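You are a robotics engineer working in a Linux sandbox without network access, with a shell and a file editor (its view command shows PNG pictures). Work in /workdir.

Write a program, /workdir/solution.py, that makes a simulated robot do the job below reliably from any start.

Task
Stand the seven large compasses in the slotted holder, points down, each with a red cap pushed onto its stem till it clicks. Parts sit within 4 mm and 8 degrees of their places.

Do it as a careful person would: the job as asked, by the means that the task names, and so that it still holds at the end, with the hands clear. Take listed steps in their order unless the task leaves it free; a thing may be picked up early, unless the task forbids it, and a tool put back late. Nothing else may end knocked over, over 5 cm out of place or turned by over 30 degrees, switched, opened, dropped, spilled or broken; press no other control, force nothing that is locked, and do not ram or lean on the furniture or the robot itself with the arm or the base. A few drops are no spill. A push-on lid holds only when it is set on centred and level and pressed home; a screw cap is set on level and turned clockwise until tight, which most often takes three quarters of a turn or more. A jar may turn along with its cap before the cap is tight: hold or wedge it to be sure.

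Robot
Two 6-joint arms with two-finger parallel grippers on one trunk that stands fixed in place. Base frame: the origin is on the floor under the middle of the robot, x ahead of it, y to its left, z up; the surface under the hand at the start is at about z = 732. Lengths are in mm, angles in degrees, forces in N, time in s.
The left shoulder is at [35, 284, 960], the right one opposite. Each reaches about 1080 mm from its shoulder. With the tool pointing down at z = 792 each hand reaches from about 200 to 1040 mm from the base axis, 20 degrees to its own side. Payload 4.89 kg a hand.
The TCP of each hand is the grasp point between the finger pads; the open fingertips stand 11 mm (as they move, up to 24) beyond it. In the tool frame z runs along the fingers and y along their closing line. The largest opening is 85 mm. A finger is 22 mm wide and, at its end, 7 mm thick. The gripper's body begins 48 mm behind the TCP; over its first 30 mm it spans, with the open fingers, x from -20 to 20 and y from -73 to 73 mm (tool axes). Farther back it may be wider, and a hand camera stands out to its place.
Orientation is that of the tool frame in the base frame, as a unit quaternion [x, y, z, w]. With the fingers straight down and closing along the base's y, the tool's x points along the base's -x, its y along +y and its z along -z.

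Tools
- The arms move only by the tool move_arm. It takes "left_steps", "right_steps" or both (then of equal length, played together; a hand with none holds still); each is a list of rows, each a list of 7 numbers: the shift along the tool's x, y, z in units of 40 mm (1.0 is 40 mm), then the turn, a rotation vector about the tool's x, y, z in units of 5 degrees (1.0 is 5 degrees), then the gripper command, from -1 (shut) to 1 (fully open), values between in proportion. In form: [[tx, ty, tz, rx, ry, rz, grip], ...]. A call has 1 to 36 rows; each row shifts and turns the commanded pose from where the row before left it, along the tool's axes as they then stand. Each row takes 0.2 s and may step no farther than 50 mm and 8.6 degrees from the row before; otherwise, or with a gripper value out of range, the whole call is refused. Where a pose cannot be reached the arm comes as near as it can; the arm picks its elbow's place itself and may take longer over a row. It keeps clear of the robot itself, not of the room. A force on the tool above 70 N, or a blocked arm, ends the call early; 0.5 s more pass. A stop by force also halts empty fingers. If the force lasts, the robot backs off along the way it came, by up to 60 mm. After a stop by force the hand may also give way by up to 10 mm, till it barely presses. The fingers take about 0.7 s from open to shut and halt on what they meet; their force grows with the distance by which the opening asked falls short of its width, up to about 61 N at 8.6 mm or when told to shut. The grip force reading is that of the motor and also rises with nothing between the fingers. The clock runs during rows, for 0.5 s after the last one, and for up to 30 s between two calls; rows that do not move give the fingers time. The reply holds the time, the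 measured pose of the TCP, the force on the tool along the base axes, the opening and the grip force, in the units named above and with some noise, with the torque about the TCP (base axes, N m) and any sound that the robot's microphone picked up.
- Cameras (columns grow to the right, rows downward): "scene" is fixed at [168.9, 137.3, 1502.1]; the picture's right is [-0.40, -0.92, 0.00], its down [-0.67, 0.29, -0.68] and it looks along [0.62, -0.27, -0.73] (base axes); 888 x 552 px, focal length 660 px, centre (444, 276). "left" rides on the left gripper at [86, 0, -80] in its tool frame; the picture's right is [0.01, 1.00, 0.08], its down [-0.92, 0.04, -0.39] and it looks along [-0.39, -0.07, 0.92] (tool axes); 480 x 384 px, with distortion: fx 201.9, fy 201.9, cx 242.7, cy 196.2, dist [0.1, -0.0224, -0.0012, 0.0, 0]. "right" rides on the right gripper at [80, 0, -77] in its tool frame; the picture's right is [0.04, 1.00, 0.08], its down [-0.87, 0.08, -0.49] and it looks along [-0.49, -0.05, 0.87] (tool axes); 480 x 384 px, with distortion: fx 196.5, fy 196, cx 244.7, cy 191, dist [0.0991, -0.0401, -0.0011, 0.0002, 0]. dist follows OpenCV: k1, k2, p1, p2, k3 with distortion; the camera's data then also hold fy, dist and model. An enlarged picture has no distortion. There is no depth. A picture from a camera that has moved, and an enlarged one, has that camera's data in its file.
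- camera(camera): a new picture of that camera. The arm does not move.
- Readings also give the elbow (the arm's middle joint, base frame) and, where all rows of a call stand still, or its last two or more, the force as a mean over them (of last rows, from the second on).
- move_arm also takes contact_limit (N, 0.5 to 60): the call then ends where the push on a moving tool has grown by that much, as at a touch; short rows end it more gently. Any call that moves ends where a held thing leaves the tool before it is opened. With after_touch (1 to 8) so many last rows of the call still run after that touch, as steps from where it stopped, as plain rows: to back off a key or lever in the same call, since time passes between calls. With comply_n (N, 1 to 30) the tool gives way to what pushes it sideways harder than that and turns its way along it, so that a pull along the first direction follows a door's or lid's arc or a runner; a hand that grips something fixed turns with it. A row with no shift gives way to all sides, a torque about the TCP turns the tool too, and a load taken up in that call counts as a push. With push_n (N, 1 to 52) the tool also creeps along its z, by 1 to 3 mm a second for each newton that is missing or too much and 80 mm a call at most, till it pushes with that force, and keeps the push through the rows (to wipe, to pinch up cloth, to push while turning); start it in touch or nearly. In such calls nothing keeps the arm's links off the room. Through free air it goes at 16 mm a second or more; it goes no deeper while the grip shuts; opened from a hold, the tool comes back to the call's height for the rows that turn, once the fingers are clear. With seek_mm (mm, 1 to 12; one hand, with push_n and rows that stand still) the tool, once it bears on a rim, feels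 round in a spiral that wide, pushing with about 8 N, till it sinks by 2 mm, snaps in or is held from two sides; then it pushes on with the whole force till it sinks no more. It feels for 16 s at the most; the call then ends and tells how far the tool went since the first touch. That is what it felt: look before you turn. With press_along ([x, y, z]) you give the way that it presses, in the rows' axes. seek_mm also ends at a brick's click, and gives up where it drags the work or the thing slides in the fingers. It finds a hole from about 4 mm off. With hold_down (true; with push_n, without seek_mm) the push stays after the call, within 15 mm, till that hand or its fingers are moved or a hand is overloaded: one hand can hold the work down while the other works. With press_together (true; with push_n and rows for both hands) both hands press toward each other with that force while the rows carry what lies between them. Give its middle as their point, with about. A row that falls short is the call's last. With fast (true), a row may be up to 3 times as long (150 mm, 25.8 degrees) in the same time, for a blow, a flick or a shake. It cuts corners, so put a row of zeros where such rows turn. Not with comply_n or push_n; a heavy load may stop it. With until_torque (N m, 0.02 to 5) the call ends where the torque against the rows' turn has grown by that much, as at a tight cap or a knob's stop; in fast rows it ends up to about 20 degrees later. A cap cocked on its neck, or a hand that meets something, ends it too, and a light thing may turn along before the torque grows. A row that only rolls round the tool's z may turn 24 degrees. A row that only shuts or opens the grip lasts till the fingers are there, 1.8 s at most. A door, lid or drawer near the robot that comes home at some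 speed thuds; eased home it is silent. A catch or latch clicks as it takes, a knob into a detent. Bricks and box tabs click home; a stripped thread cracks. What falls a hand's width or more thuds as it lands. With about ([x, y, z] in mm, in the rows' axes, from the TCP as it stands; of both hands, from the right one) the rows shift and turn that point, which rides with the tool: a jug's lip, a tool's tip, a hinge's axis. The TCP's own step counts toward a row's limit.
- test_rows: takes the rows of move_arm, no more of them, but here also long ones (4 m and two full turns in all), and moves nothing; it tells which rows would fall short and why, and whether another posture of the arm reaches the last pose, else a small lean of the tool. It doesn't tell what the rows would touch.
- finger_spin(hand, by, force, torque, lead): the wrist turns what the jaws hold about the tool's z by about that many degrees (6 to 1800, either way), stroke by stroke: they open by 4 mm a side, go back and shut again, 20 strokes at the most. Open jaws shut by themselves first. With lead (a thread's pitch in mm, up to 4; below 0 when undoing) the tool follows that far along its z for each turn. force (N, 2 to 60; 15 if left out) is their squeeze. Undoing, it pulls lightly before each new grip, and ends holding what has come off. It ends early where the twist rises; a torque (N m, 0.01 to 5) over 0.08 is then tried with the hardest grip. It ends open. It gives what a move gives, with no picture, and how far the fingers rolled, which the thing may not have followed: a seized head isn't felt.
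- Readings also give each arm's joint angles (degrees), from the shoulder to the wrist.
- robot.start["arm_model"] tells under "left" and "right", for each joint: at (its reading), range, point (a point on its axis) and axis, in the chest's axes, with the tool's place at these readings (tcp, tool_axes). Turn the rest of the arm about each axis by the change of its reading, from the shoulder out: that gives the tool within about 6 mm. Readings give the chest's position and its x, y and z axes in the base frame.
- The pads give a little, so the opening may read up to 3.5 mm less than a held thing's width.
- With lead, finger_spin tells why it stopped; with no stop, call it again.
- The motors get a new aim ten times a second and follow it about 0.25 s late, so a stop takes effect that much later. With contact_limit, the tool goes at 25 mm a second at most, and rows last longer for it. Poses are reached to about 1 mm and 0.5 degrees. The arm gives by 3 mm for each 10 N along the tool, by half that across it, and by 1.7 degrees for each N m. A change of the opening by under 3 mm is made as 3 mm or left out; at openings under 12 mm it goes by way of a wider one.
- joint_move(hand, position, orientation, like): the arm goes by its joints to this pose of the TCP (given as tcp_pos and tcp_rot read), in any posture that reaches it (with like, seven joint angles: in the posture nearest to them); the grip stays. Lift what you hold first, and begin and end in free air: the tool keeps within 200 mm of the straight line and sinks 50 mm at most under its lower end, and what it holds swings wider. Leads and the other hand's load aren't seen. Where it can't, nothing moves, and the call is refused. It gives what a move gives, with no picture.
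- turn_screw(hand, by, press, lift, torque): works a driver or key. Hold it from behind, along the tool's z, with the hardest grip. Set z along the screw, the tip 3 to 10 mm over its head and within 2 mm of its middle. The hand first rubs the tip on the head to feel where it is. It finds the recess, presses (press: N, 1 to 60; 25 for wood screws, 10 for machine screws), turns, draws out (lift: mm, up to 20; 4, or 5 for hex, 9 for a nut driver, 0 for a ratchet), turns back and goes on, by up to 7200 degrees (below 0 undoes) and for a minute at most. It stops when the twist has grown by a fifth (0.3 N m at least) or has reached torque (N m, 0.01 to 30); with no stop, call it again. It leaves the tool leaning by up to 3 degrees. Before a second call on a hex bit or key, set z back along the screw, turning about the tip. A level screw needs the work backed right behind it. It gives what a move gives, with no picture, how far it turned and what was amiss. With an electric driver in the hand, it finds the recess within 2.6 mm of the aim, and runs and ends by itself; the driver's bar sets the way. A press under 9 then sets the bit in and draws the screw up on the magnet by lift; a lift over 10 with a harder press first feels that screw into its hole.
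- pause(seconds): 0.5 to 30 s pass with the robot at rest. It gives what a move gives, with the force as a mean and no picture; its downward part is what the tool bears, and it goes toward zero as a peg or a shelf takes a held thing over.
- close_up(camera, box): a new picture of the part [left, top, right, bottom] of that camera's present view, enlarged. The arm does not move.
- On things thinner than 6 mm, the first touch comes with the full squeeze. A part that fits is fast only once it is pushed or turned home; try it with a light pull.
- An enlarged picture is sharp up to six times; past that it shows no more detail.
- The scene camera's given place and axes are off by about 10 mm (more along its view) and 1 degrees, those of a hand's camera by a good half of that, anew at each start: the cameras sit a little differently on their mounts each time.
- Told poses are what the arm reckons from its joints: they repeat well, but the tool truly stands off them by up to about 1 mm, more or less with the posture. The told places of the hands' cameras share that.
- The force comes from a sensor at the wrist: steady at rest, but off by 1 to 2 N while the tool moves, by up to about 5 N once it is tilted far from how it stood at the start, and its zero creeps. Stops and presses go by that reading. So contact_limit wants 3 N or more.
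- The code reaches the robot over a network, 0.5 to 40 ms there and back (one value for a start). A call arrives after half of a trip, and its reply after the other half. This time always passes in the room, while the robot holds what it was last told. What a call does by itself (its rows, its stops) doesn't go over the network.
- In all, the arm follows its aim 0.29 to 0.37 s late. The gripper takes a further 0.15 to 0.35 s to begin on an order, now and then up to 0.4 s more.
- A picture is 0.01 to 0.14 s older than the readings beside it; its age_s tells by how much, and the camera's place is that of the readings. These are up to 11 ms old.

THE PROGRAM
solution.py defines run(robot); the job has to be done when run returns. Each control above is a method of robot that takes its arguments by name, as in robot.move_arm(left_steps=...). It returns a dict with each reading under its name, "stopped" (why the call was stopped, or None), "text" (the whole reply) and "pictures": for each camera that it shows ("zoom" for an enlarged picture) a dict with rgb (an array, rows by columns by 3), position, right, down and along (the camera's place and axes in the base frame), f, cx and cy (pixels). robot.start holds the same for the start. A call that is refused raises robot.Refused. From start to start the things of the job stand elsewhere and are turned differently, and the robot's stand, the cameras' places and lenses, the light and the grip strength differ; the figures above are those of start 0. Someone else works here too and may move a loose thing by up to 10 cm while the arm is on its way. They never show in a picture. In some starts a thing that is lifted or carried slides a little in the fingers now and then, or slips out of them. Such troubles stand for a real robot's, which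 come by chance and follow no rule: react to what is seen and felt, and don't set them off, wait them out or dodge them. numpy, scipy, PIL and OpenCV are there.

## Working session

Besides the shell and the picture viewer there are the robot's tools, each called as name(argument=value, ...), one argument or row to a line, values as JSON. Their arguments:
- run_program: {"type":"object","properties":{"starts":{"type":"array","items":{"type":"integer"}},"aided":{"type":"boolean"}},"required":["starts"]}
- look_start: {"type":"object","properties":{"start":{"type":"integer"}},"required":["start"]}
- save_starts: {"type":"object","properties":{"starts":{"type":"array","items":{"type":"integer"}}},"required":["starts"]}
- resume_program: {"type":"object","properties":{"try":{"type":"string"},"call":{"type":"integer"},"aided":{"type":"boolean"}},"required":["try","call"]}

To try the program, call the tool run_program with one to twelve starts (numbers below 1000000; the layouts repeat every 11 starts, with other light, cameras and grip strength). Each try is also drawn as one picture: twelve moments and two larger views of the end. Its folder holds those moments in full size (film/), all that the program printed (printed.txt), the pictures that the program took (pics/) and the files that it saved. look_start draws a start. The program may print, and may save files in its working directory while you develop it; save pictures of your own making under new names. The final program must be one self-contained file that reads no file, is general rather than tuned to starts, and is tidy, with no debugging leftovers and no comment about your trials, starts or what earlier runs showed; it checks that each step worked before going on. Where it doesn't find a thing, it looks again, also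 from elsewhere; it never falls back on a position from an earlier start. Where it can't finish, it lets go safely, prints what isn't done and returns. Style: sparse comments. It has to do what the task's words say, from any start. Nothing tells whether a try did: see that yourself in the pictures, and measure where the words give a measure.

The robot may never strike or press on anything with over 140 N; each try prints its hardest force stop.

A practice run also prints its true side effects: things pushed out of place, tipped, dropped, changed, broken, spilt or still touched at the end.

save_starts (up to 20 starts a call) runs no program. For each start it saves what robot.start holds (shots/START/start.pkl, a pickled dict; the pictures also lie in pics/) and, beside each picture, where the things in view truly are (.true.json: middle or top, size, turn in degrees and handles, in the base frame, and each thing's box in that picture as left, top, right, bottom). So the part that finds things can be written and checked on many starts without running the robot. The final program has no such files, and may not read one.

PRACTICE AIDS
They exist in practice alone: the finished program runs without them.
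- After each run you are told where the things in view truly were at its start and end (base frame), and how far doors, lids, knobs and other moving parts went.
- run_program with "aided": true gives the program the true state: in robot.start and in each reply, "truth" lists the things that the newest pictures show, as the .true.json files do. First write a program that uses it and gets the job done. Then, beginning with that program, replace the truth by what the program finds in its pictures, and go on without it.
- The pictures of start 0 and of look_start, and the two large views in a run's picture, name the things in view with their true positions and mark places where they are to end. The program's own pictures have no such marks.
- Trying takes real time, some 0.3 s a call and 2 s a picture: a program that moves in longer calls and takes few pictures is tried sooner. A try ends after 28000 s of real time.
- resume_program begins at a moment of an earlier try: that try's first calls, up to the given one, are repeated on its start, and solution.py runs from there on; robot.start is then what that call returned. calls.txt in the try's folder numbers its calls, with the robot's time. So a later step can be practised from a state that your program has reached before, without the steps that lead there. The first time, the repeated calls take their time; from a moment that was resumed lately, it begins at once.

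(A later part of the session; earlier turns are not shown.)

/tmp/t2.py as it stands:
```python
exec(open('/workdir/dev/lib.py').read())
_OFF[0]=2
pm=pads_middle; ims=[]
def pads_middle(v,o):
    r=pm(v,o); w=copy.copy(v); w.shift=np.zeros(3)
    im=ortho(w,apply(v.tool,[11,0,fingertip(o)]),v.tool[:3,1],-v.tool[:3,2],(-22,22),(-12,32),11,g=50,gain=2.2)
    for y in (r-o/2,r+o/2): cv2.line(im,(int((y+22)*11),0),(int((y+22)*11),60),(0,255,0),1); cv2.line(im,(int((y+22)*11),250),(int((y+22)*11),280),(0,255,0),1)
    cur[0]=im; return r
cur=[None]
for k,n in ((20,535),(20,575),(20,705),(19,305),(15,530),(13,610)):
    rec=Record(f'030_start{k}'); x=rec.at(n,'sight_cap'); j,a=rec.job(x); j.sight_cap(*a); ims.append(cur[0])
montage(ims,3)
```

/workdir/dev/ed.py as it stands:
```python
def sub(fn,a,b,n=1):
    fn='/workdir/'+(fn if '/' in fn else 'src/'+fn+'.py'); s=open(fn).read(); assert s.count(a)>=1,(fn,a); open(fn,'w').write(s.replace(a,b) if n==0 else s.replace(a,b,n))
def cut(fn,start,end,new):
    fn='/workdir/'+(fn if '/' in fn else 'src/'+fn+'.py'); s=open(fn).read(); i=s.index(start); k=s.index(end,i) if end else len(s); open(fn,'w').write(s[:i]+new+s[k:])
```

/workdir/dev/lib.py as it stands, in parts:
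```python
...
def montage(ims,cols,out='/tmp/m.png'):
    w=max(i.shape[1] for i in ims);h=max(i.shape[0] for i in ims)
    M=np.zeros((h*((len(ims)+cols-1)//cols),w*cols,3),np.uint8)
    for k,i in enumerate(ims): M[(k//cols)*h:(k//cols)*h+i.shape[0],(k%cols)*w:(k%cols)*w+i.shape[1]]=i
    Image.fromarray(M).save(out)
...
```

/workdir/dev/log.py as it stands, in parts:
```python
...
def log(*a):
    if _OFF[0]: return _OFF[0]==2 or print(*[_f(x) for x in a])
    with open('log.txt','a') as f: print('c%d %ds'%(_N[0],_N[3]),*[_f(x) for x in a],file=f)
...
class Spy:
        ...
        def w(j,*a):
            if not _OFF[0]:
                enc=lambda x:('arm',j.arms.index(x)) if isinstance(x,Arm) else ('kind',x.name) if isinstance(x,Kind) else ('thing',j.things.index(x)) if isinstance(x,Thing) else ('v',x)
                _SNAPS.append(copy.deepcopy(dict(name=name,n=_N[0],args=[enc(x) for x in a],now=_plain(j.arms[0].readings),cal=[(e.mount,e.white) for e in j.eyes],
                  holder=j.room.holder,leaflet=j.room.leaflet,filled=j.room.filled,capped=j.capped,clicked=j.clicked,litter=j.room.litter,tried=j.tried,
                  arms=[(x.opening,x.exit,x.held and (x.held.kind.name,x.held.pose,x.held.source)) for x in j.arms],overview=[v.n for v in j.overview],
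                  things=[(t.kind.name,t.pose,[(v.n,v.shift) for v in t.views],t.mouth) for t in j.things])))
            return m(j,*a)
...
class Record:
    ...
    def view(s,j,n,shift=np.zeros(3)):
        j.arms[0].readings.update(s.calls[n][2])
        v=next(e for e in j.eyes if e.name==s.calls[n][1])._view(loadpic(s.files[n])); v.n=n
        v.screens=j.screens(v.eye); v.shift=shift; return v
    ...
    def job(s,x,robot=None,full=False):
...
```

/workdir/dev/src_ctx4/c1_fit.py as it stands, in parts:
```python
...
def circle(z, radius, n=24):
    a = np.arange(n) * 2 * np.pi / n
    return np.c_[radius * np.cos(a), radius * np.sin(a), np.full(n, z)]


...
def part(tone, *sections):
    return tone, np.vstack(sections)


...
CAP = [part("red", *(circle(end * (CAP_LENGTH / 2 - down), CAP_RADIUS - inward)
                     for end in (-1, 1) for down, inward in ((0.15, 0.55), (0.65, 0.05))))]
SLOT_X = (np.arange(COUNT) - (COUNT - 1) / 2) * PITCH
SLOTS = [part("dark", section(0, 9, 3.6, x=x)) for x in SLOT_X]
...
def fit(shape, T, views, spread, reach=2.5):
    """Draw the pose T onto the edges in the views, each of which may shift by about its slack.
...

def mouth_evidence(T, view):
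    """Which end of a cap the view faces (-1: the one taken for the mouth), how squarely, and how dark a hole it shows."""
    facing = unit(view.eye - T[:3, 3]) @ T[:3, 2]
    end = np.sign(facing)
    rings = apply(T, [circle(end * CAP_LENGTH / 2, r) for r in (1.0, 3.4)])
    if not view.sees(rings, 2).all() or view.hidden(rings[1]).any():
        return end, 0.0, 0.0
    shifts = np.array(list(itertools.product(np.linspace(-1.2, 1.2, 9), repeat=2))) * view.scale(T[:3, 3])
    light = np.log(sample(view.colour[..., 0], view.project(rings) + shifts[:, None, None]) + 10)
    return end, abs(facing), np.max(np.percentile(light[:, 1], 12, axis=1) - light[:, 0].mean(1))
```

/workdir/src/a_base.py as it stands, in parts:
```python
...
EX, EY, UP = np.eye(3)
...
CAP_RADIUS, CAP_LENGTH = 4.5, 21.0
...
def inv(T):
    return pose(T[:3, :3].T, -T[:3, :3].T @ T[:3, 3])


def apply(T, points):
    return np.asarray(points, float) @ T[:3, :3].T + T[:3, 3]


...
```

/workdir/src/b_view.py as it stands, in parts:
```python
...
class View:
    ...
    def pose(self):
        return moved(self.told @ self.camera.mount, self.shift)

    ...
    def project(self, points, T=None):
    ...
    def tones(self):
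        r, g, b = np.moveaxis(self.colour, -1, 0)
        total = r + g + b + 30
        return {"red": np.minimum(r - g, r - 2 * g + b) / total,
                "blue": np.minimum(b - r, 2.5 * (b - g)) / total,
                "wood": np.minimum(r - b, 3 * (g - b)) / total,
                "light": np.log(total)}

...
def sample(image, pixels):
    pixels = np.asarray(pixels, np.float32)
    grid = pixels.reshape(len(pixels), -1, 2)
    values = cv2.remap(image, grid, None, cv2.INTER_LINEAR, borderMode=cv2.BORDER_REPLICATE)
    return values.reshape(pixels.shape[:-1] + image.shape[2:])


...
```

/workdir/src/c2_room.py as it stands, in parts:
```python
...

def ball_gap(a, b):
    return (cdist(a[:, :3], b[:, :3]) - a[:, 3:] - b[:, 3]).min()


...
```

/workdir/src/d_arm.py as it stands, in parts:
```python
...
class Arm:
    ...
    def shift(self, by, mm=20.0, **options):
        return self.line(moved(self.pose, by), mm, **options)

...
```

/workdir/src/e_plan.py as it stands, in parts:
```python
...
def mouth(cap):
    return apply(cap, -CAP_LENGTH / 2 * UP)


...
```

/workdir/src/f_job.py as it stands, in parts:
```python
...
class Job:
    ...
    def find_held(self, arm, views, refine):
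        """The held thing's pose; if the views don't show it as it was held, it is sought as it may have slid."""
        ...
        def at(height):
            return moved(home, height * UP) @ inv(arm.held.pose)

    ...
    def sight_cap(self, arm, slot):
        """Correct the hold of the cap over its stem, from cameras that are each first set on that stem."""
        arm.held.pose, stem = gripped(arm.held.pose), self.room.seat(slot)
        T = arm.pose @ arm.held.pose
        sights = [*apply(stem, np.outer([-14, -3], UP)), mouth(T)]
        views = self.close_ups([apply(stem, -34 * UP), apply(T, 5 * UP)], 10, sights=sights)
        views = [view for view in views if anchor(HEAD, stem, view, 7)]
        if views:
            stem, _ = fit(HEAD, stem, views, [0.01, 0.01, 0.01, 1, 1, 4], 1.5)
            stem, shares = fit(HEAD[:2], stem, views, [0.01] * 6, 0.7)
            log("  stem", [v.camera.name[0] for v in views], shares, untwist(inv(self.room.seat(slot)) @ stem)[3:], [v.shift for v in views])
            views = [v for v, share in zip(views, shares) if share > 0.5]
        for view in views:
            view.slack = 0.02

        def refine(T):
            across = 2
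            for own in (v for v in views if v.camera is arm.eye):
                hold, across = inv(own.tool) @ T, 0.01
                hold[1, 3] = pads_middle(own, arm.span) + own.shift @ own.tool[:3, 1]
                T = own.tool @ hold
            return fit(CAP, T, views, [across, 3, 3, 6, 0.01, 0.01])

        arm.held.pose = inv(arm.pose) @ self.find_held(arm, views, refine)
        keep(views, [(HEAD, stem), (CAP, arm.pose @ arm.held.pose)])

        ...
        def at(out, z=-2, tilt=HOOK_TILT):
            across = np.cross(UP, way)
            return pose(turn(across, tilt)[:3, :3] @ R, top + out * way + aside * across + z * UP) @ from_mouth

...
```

View /tmp/m.png

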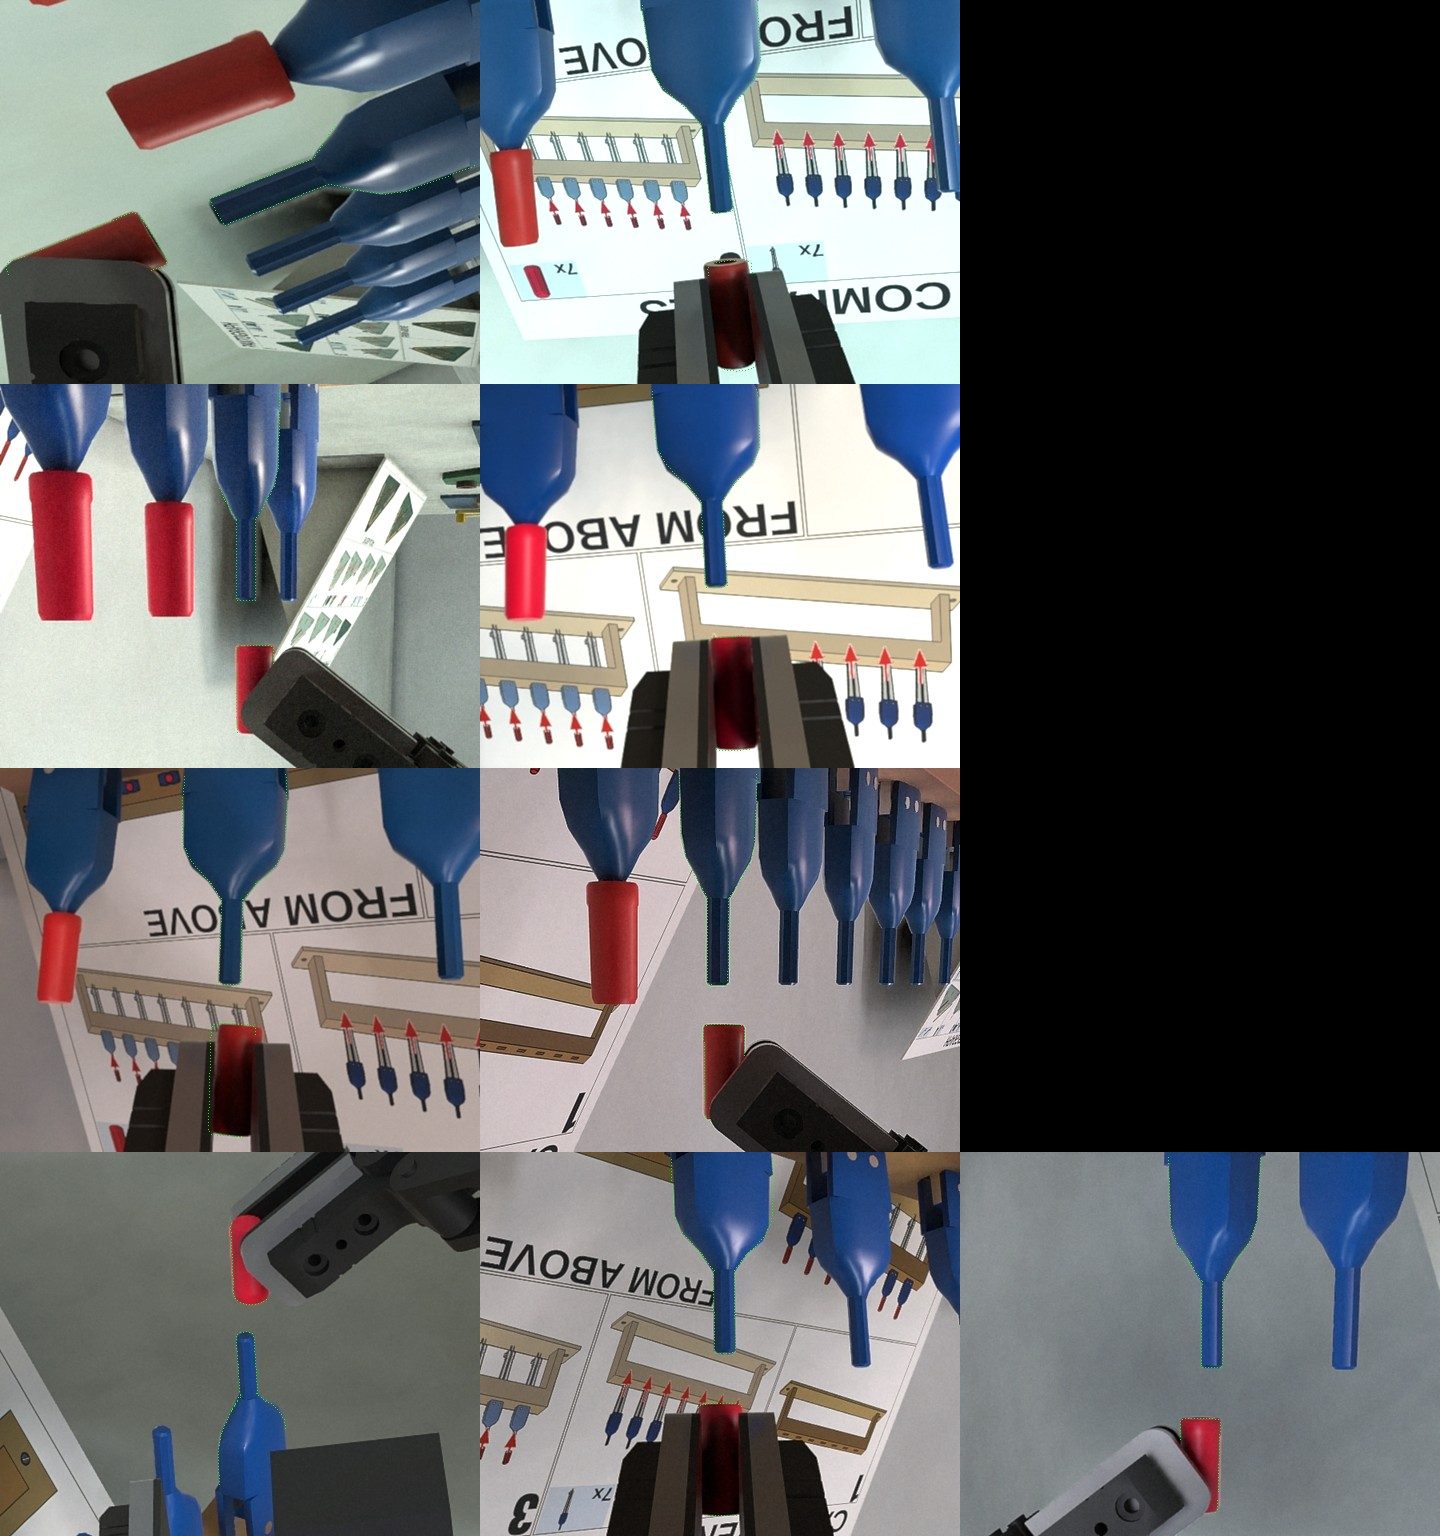

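```bash
cd /workdir && sed -i 's/((20,535),(20,575),(20,705),(19,305),(15,530),(13,610))/((20,521),(20,561),(20,692),(19,305),(15,530),(13,610))/' /tmp/t2.py && python /tmp/t2.py
```

```text
(no output)
```

View /tmp/m.png

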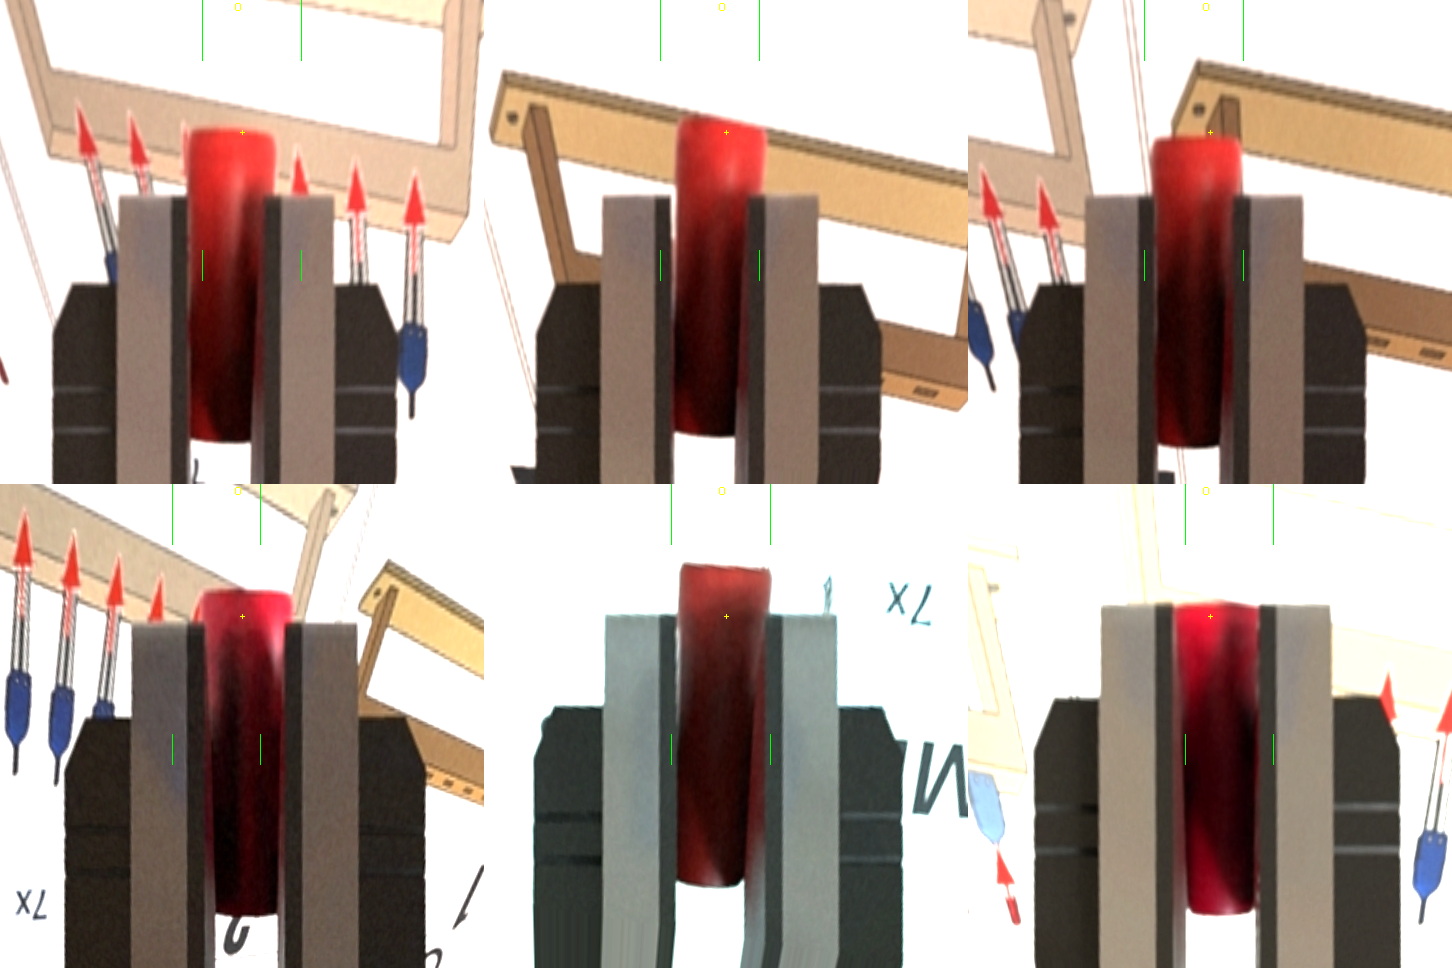

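```bash
cd /workdir && cat > /tmp/t2.py <<'E'
exec(open('/workdir/dev/lib.py').read())
_OFF[0]=2
pm=pads_middle; ims=[]; cur=[None]
def pads_middle(v,o):
    cur[0]=v; return TRUE
for k,n,TRUE in ((20,521,-1.5),(20,561,-1.5),(20,692,-1.5),(19,305,0.2),(15,530,-0.5),(20,355,-1.0)):
    rec=Record(f'030_start{k}'); x=rec.at(n,'sight_cap'); j,a=rec.job(x); j.sight_cap(*a); arm=a[0]; v=cur[0]
    T=arm.pose@arm.held.pose
    print(k,n,'cam in tool',(inv(v.tool)@v.told@v.camera.mount)[:3,3],'told',(inv(v.tool)@v.told)[:3,3],'shift',v.shift@v.tool[:3,:3],'hold',arm.held.pose[:3,3],arm.held.pose[:3,2],arm.width)
    im=np.clip(v.rgb*1.8,0,255).astype(np.uint8); c=v.project(T[:3,3]).astype(int); S=3
    im=cv2.warpAffine(im,np.float32([[S,0,-S*(c[0]-80)],[0,S,-S*(c[1]-90)]]),(480,480),flags=cv2.INTER_CUBIC)
    for z in (-10.5,10.5):
      for p in v.project(apply(T,circle(z,4.5,60))): cv2.circle(im,tuple(np.int32(np.round((p-c+[80,90])*S))),1,(0,255,0),-1)
    ims.append(im)
montage(ims,3)
E
python /tmp/t2.py
```

```text
20 521 cam in tool [ 80.4   -3.79 -78.89] told [ 83.4  -4.4 -75. ] shift [2.21 1.97 0.42] hold [-0.28  0.24 26.31] [-0.78 -0.   -0.63] 8.7
20 561 cam in tool [ 80.4   -3.79 -78.89] told [ 83.4  -4.4 -75. ] shift [2.37 2.59 0.44] hold [ 0.81  0.78 25.76] [-0.78 -0.   -0.63] 9.1
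20 692 cam in tool [ 80.4   -3.79 -78.89] told [ 83.4  -4.4 -75. ] shift [2.11 2.02 0.11] hold [-0.57  0.72 25.8 ] [-0.78 -0.   -0.62] 9.1
19 305 cam in tool [ 81.89   0.87 -81.2 ] told [ 77.19  -4.55 -76.7 ] shift [-0.1   0.34 -0.89] hold [-0.84  0.31 24.03] [-0.78 -0.   -0.63] 8.4
15 530 cam in tool [ 88.4   -5.44 -83.17] told [ 82.    -3.96 -78.39] shift [-0.34 -0.2  -0.7 ] hold [-0.5  -0.59 25.92] [-0.81 -0.   -0.58] 9.2
20 355 cam in tool [ 79.71  -3.06 -82.04] told [ 77.81  -3.84 -78.4 ] shift [-0.09  2.15  0.07] hold [-1.44  1.37 25.04] [-0.77 -0.   -0.64] 9.1
```

View /tmp/m.png

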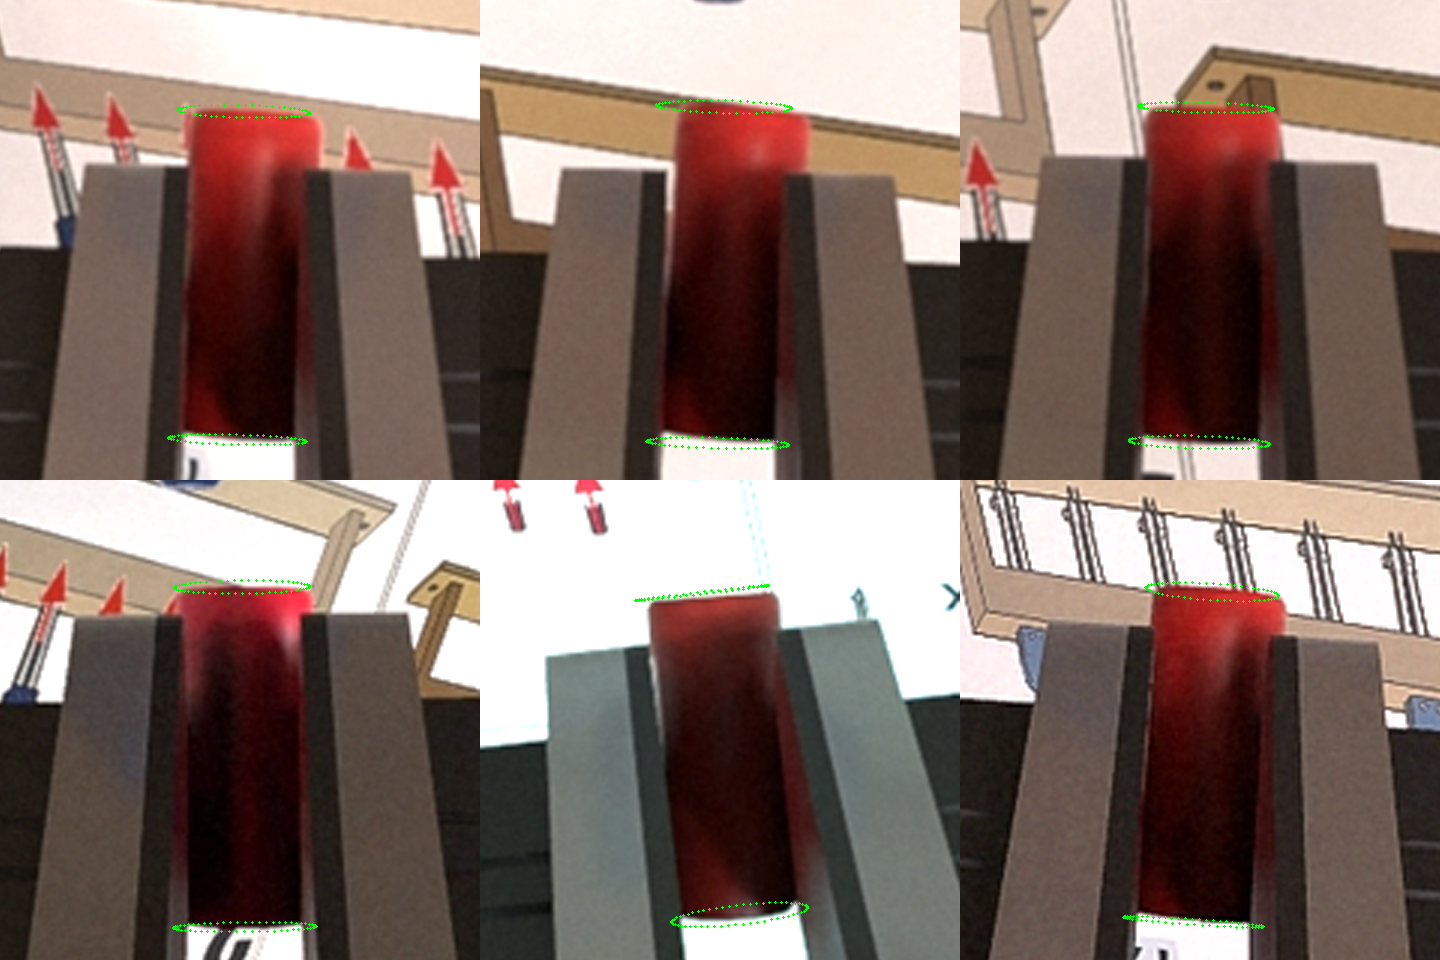

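```bash
cd /workdir && cp -r src dev/src_ctx5 && cat > /tmp/e.py <<'E'
exec(open('dev/ed.py').read())
sub('c1_fit','SLOT_X =','RIM = [part("red", *(circle(up - CAP_LENGTH / 2, CAP_RADIUS - inward) for up, inward in ((0.15, 0.55), (0.65, 0.05), (2.5, 0.05))))]\nSLOT_X =')
cut('f_job','        def refine(T):\n            across','        arm.held.pose = inv(arm.pose) @ self.find_held(arm, views, refine)','''        def refine(T):
            T, shares = fit(CAP, T, views, [2, 3, 3, 6, 0.01, 0.01])
            for own in (copy.copy(v) for v in views if v.camera is arm.eye):
                own.screens = []  # only the rim stands out between the fingers
                T = fit(RIM, T, [own], [2, 0.01, 1, 0.01, 0.01, 0.01], 2)[0]
                T, shares = fit(CAP, T, views, [0.01, 3, 3, 6, 0.01, 0.01], 1.5)
            return T, shares

''')
E
python /tmp/e.py; cat > /tmp/t2.py <<'E'
exec(open('/workdir/dev/lib.py').read())
import re
_OFF[0]=2
ims=[]; cur=[None]
def keep(views,items): cur[0]=views
for k in (13,15,19,20,21):
    rec=Record(f'030_start{k}'); L=open(f'/workdir/runs/030_start{k}/log.txt').read().split('\n')
    for i,l in enumerate(L):
        if 's   drag' not in l: continue
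        n=int(l.split()[0][1:]); w=l.replace('[',' ').replace(']',' ').split()
        hz=float(next(m for m in L[i:] if 's   hook' in m).replace('[',' ').replace(']',' ').split()[5])
        x=[s for s in rec.snaps if s['name']=='sight_cap' and s['n']<n][-1]; j,a=rec.job(x); j.sight_cap(*a); arm=a[0]
        v=next((v for v in cur[0] if v.camera is arm.eye),None)
        if v is None: print(k,n,'no own'); continue
        T=arm.pose@arm.held.pose; old=pads_middle(v,arm.span)+v.shift@v.tool[:3,1]
        way=j.room.holder[:3,:3]@np.array(w[3:6],float); across=np.cross(UP,way); err=(arm.held.pose[1,3]-old)*v.tool[:3,1]
        print(k,n,w[3:5],'lat err %.1f along %.1f'%(err@across+float(w[6]),err@way),'y %.2f'%(arm.held.pose[1,3]-v.shift@v.tool[:3,1]),'HIT' if hz<-2 else 'miss')
        im=np.clip(v.rgb*1.6,0,255).astype(np.uint8); c=v.project(mouth(T)).astype(int); S=2
        im=cv2.warpAffine(im,np.float32([[S,0,-S*(c[0]-45)],[0,S,-S*(c[1]-30)]]),(180,150),flags=cv2.INTER_CUBIC)
        for p in v.project(apply(T,circle(-10,4.5,12))): cv2.circle(im,tuple(np.int32(np.round((p-c+[45,30])*S))),1,(0,255,0),-1)
        cv2.putText(im,f'{k} {n}',(2,12),0,.4,(0,0,255)); ims.append(im)
montage(ims,8)
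E
python /tmp/t2.py
```

```text
13 337 ['-0.00', '-1.00'] lat err 0.4 along 0.1 y 0.04 HIT
13 368 ['-0.00', '-1.00'] lat err 0.1 along 0.0 y -0.22 HIT
13 397 ['-0.00', '-1.00'] lat err -0.2 along -0.0 y -0.52 HIT
13 433 ['-0.00', '-1.00'] lat err 0.1 along -0.4 y 0.03 HIT
13 550 ['-0.00', '-1.00'] lat err 1.2 along 0.3 y 0.80 HIT
13 562 ['-0.00', '-1.00'] lat err -0.4 along -0.3 y 0.45 HIT
13 612 ['-1.00', '-0.00'] lat err 0.2 along -0.8 y 0.46 miss
13 627 ['-1.00', '-0.00'] lat err 0.6 along 1.3 y 0.45 miss
13 639 ['-1.00', '-0.00'] lat err -1.1 along 1.1 y 0.69 miss
13 651 ['-1.00', '-0.00'] lat err -0.2 along 1.1 y 0.64 miss
13 664 ['-1.00', '-0.00'] lat err 1.5 along 1.2 y 0.54 miss
13 677 ['-1.00', '-0.00'] lat err -2.1 along 1.4 y 0.33 miss
13 694 ['-1.00', '-0.00'] lat err 0.2 along -1.0 y 0.58 HIT
13 744 ['-0.00', '-1.00'] lat err 0.0 along 0.0 y 0.52 HIT
15 423 ['-0.00', '-1.00'] lat err 0.5 along 0.2 y -1.41 HIT
15 460 ['-0.00', '-1.00'] lat err 0.8 along 0.3 y -1.11 HIT
15 494 ['-0.00', '-1.00'] lat err 0.5 along 0.1 y -1.55 HIT
15 530 ['-0.00', '-1.00'] lat err -0.7 along -0.2 y -0.40 miss
15 545 ['1.00', '0.00'] lat err 0.7 along 0.7 y 0.20 miss
15 558 ['-0.00', '-1.00'] lat err -1.5 along -0.1 y -0.26 miss
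15 569 ['1.00', '0.00'] lat err -0.0 along 0.2 y -0.34 miss
15 581 ['1.00', '0.00'] lat err 1.6 along 1.0 y -0.19 miss
15 593 ['-1.00', '-0.00'] lat err -1.6 along -1.1 y -0.12 miss
15 687 ['-0.00', '-1.00'] lat err 0.7 along 0.3 y -1.15 HIT
15 777 ['-0.00', '-1.00'] lat err 0.3 along 0.1 y -1.55 HIT
19 312 ['-0.00', '-1.00'] lat err 2.4 along -1.8 y 0.60 miss
19 328 ['-0.00', '-1.00'] lat err 3.9 along -2.2 y 0.22 miss
19 348 ['-0.00', '-1.00'] lat err 1.4 along -1.6 y 0.44 HIT
19 383 ['-0.00', '-1.00'] lat err 1.3 along -0.6 y 0.65 HIT
19 421 ['-0.00', '-1.00'] lat err 0.2 along -0.1 y 0.45 HIT
19 456 ['-0.00', '-1.00'] lat err 0.3 along -0.1 y 0.51 HIT
19 495 ['-0.00', '-1.00'] lat err 0.7 along -0.3 y 0.96 HIT
19 530 ['-0.00', '-1.00'] lat err -0.3 along 0.1 y -0.05 HIT
19 585 ['-0.00', '-1.00'] lat err 0.9 along -0.2 y 0.08 HIT
20 366 ['0.00', '-1.00'] lat err 0.6 along 0.3 y -0.32 HIT
20 401 ['0.00', '-1.00'] lat err 1.1 along 0.5 y -0.34 miss
20 428 ['0.00', '-1.00'] lat err -1.6 along -1.1 y -0.67 HIT
20 443 ['0.00', '-1.00'] lat err -0.5 along 0.2 y -1.04 HIT
20 457 ['0.00', '-1.00'] lat err 0.7 along 0.3 y -0.72 HIT
20 491 ['0.00', '-1.00'] lat err 0.4 along 0.2 y -0.51 HIT
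20 533 ['0.00', '-1.00'] lat err -1.9 along -0.8 y -1.13 HIT
20 576 ['0.00', '-1.00'] lat err 1.3 along 0.3 y -0.18 miss
20 589 ['0.00', '-1.00'] lat err 1.9 along 0.2 y -0.52 miss
20 601 ['0.00', '-1.00'] lat err 0.1 along 0.2 y -0.48 HIT
20 643 ['0.00', '-1.00'] lat err 1.0 along -0.0 y -0.54 miss
20 654 ['0.00', '-1.00'] lat err 1.5 along -0.0 y -0.91 miss
20 666 ['0.00', '-1.00'] lat err -0.8 along 0.0 y -1.41 HIT
20 702 ['0.00', '-1.00'] lat err 0.6 along 0.1 y -0.87 HIT
21 259 ['0.00', '-1.00'] lat err 0.1 along -0.1 y 0.59 HIT
21 293 ['0.00', '-1.00'] lat err 0.4 along 0.2 y -0.42 HIT
21 329 ['0.00', '-1.00'] lat err -0.1 along -0.1 y 0.31 HIT
21 362 ['0.00', '-1.00'] lat err 0.1 along 0.0 y 0.52 HIT
21 394 ['0.00', '-1.00'] lat err -0.5 along -0.1 y -0.05 HIT
21 448 ['0.00', '-1.00'] lat err -0.3 along 0.0 y 0.19 HIT
21 507 ['-1.00', '0.00'] lat err 0.7 along 3.6 y -1.13 miss
21 530 ['-1.00', '0.00'] lat err 1.1 along 0.9 y -0.86 HIT
```

View /tmp/m.png

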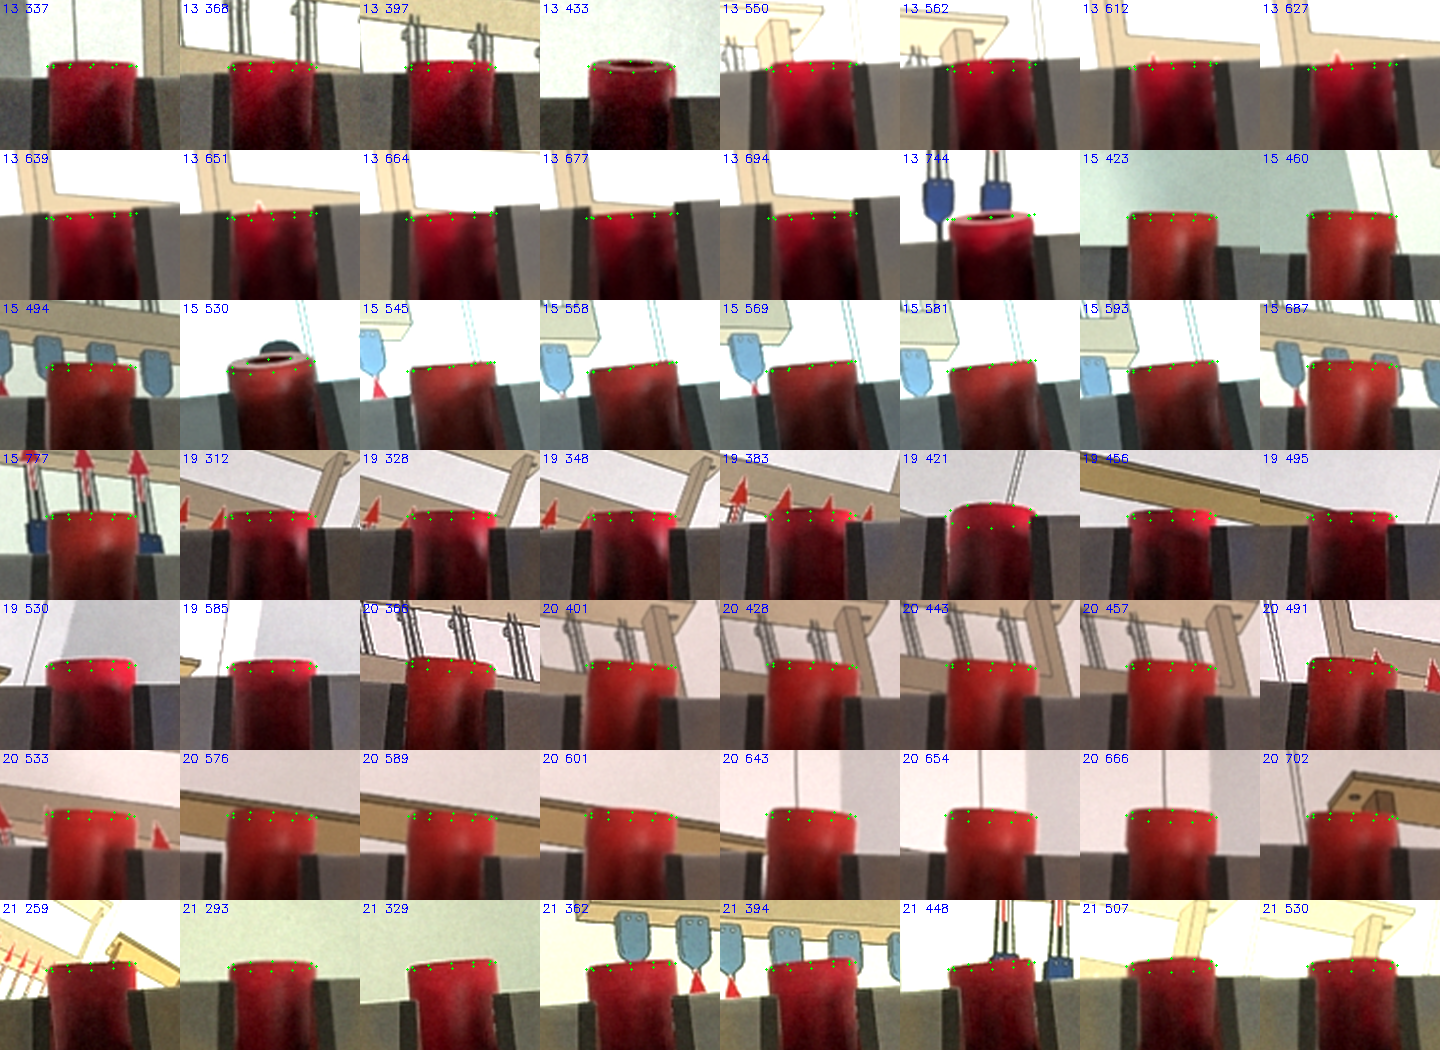

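```bash
cd /workdir && cat > /tmp/e.py <<'E'
exec(open('dev/ed.py').read())
cut('c1_fit','RIM = [','SLOT_X =','')
cut('c2_room','def pads_middle','def ball_gap','')
sub('c1_fit','def mouth_evidence','''def rim_offset(T, view):
    """How far along its x axis the view shows a cap's rim off the pose T: the middle between the rim's two edges."""
    step = 0.05
    x = np.arange(-170, 171) * step
    grid = np.stack(np.broadcast_arrays(x, 0, np.arange(0.8, 2.6, 0.2)[:, None] - CAP_LENGTH / 2), -1)
    red = np.minimum(sample(view.tones["red"], view.project(apply(T, grid))).mean(0), 0.3)
    slope = ndimage.gaussian_filter1d(red, 3, order=1)
    score = (slope[:, None] - slope) * np.exp(-((x - x[:, None] - 2 * CAP_RADIUS) / 2) ** 2)
    return x[list(np.unravel_index(score.argmax(), score.shape))].mean()


def mouth_evidence''')
cut('f_job','            for own in (copy.copy(v)','                T, shares = fit(CAP, T, views, [0.01, 3','''            for own in (v for v in views if v.camera is arm.eye):
                T = T @ pose(p=rim_offset(T, own) * EX)
''')
E
python /tmp/e.py; sed -i 's/^import re/import re\n_s=open("\/workdir\/dev\/src_ctx5\/c2_room.py").read(); exec(_s[_s.index("def pads_middle"):_s.index("def ball_gap")])/' /tmp/t2.py; python /tmp/t2.py | awk '{printf "%s %s %s %s %s | ", $1,$2,$7,$11,$12} NR%6==0{print ""}'
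```

```text
13 337 0.5 0.13 HIT | 13 368 0.2 -0.14 HIT | 13 397 0.0 -0.33 HIT | 13 433 0.1 0.10 HIT | 13 550 1.0 0.56 HIT | 13 562 -0.2 0.59 HIT | 
13 612 0.2 0.66 miss | 13 627 0.7 0.55 miss | 13 639 -1.1 0.84 miss | 13 651 -0.2 0.81 miss | 13 664 1.6 0.73 miss | 13 677 -2.1 0.50 miss | 
13 694 0.3 0.79 HIT | 13 744 -0.0 0.48 HIT | 15 423 0.6 -1.32 HIT | 15 460 0.8 -1.06 HIT | 15 494 0.6 -1.50 HIT | 15 530 -0.7 -0.42 miss | 
15 545 0.7 0.26 miss | 15 558 -1.4 -0.21 miss | 15 569 -0.1 -0.25 miss | 15 581 1.6 -0.14 miss | 15 593 -1.6 -0.11 miss | 15 687 0.9 -1.01 HIT | 
15 777 0.4 -1.50 HIT | 19 312 2.5 0.70 miss | 19 328 3.7 -0.04 miss | 19 348 1.1 0.08 HIT | 19 383 1.5 0.83 HIT | 19 421 0.3 0.52 HIT | 
19 456 0.3 0.53 HIT | 19 495 0.6 0.90 HIT | 19 530 -0.2 0.06 HIT | 19 585 0.9 0.11 HIT | 20 366 0.7 -0.25 HIT | 20 401 1.2 -0.20 miss | 
20 428 -1.5 -0.51 HIT | 20 443 -0.3 -0.88 HIT | 20 457 0.8 -0.60 HIT | 20 491 0.5 -0.42 HIT | 20 533 -1.9 -1.13 HIT | 20 576 1.4 -0.11 miss | 
20 589 1.9 -0.52 miss | 20 601 0.2 -0.42 HIT | 20 643 1.1 -0.44 miss | 20 654 1.6 -0.81 miss | 20 666 -0.7 -1.30 HIT | 20 702 0.7 -0.79 HIT | 
21 259 0.1 0.69 HIT | 21 293 0.4 -0.37 HIT | 21 329 -0.1 0.33 HIT | 21 362 0.1 0.54 HIT | 21 394 -0.4 0.09 HIT | 21 448 -0.3 0.20 HIT | 
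21 507 0.7 -1.12 miss | 21 530 1.1 -0.66 HIT | 
```

View /tmp/m.png

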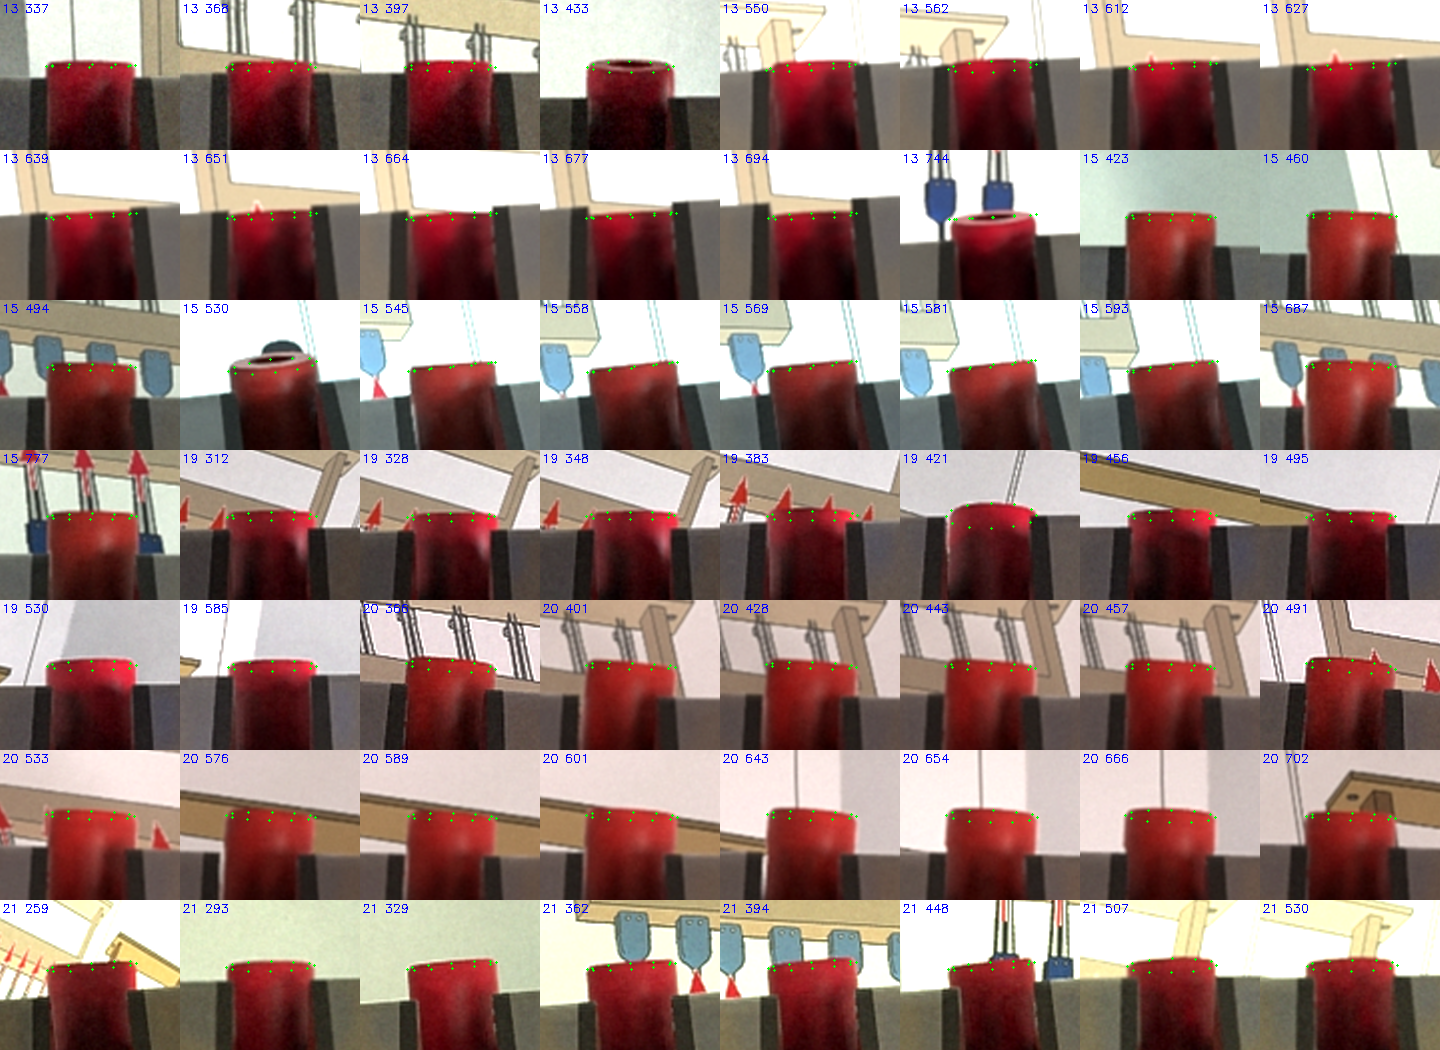

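```bash
cd /workdir && for r in 026_start15 027_start15 028_start13 029_start13; do echo $r; grep -E "TRY|drag|END" runs/$r/log.txt | cut -d' ' -f3- | tr '\n' ' ' | sed 's/TRY/\nTRY/g; s/  */ /g' | cut -c1-200; echo; done
```

```text
026_start15

027_start15

028_start13

TRY [2.93 0.01 2.28] drag -3 [-3.30 0.10 0.26] [0.54 0.34 5.00] drag -5 [-4.92 0.16 0.18] [1.58 0.63 6.30] drag -6.50 [-6.59 0.20 -0.51] [1.42 -0.86 4.80] drag -8 [-7.34 0.31 -0.60] [3.34 -0.76 4.50] 
TRY [2.04 -0.40 1.29] drag -3 [-2.74 0.18 0.32] [0.51 -0.86 3.70] drag -5 [-4.45 -0.14 0.44] [0.86 -1.30 4.70] drag -6.50 [-5.68 0.00 0.20] [2.26 -1.45 4.80] drag -8 [-7.36 0.69 -2.06] [1.82 -0.80 0.4

029_start13

TRY -1 2 0 drag -5.7,-0.2:2,5 -6.0,-0.1:4,4 -6.5,-0.3:5,5 -6.9,-0.3:9,5 END [0.06 -0.05 -3.31] [-0.28 0.09 1.90] 
TRY 1 2 0 drag -5.8,0.7:2,6 -6.4,0.6:3,6 -7.5,0.6:4,6 -10.0,-0.5:3,3 -10.6,-0.5:5,3 -10.8,-0.5:6,3 -11.5,-0.5:8,3 END [-0.75 0.90 -2.87] [-0.76 0.25 4.10] 
TRY -1 2 1 drag -4.3,1.3:5,5 -5.2,1.4:6,4 -6.8,2.0:5,5 -7.3,2.1:7,6 -10.4,1.6:3,5 -11.9,1.5:3,5 -15.2,-1.6:0,-0 -16.8,-2.5:0,0 END [0.61 1.10 -3.75] [-0.35 -0.09 -0.10] 
TRY 1 2 1 drag -5.3,0.5:1,5 -6.2,0.7:4,6 -6.8,0.7:5,6 -7.1,0.7:7,5 -9.7,0.8:5,6 -10.8,0.9:6,6 -11.1,0.8:8,6 END [-0.59 1.73 -0.71] [-1.55 1.04 5.60] 
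TRY -1 2 -1 drag -5.5,0.3:2,3 -6.0,0.2:3,4 -7.0,-0.5:5,2 -7.2,-0.5:6,2 -7.9,-0.3:9,2 END [0.07 -2.11 -1.96] [-0.82 0.05 3.80] 
TRY 1 2 -1 drag -5.5,1.3:2,6 -7.0,1.4:2,6 -7.7,1.4:3,8 -8.5,1.3:5,9 -9.4,1.5:6,9 -10.9,1.5:6,9 -12.1,0.2:6,4 -12.9,0.2:7,4 END [-0.02 -0.82 -1.65] [-0.61 0.72 5.90] 
TRY 1 1 0 drag -5.8,1.9:1,5 -7.1,2.1:1,7 -8.2,2.4:2,8 -9.2,2.3:4,8 -9.9,2.3:5,8 -11.2,2.3:5,8 -12.3,2.2:6,8 -14.1,2.1:6,8 END [-0.53 0.48 0.86] [-1.51 1.52 7.20] 
TRY -1 3 0 drag -3.8,1.9:5,6 -4.7,1.5:7,6 END [0.73 0.22 -2.23] [1.84 -0.16 2.00] 
grep: runs/026_start15/log.txt: No such file or directory
```

```bash
cd /workdir && grep -E "PLAN|MOVE|put down|SETBACK|holder \[" runs/030_start18/log.txt | head -32 | cut -c1-150; ls runs/030_start18 | grep -v "^k0"| head; ls runs/030_start18/film | head -20
```

```text
c30 54s holder [785 -356 840] [1.00 0.06 -0.00] 108
c61 66s PLAN [835 -179 751] right [28 9 None] 2.48 2.80 slot 0
c84 119s PLAN [789 -181 751] right [28 9 None] 2.51 3.04 slot 1
c110 165s MOVE [876 -215 751] right [0 0 0] 0.00 10.00 slot 2
c123 201s put down [874 -217 753] -0.20 True
c128 204s MOVE [916 -216 751] right [0 0 0] 0.07 10.07 slot 2
c141 233s put down [914 -218 753] 0.00 True
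c146 236s MOVE [959 -227 751] right [0 -5 0] 1.49 11.49 slot 2
c159 266s put down [676 -99.96 741] -1.30 False
c241 332s PLAN [674 -99.88 737] right [38 0 None] 3.46 4.76 slot 2
c264 386s MOVE [998 -249 749] right [0 -10 0] 3.51 13.51 slot 3
c278 424s put down [736 20.12 746] 4.32 False
c283 427s PLAN [732 19.13 739] right [28 0 None] 1.94 5.07 slot 3
c310 474s MOVE [876 -216 750] right [-12 0 180] 4.72 14.72 slot 6
c324 511s put down [876 -214 752] -0.20 True
c329 515s MOVE [916 -216 750] right [-12 -5 180] 4.78 14.78 slot 6
c343 541s put down [917 -214 752] -0.20 True
c348 545s MOVE [1032 -270 749] right [-6 -25 0] 8.34 18.34 slot 4
c362 583s put down [735 19.51 742] -1.19 False
c439 649s PLAN [732 19.38 738] right [20 0 None] 12.76 16.80 slot 4
c466 702s MOVE [877 -215 750] right [-24 0 0] 9.74 19.74 slot 5
c480 739s put down [675 -101 742] 0.12 False
c486 747s PLAN [674 -101 739] right [48 0 None] 12.34 12.34 slot 5
c513 794s MOVE [917 -217 750] right [-24 -10 0] 10.78 20.78 slot 6
c527 833s put down [915 -216 752] 0.50 True
c532 837s MOVE [916 -215 751] right [12 -15 0] 14.99 24.99 slot 6
c545 871s put down [916 -216 751] 0.30 True
c550 875s MOVE [917 -216 750] right [-24 -15 180] 19.93 29.93 slot 6
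c564 912s put down [918 -214 751] 0.40 True
c636 979s MOVE [918 -216 750] right [0 10 0] 25.29 35.29 slot 6
c649 1019s put down [916 -219 752] 0.50 True
c654 1022s MOVE [918 -217 751] right [-6 -20 180] 28.36 38.36 slot 6
calls.txt
film
film.png
k1057.jpg
k1059.jpg
k1061.jpg
k1063.jpg
k1066.jpg
k1068.jpg
k1070.jpg
00_0s.png
01_48s.png
02_116s.png
03_195s.png
04_330s.png
05_490s.png
06_723s.png
07_895s.png
08_1087s.png
09_1283s.png
10_1604s.png
11_1850s.png
```

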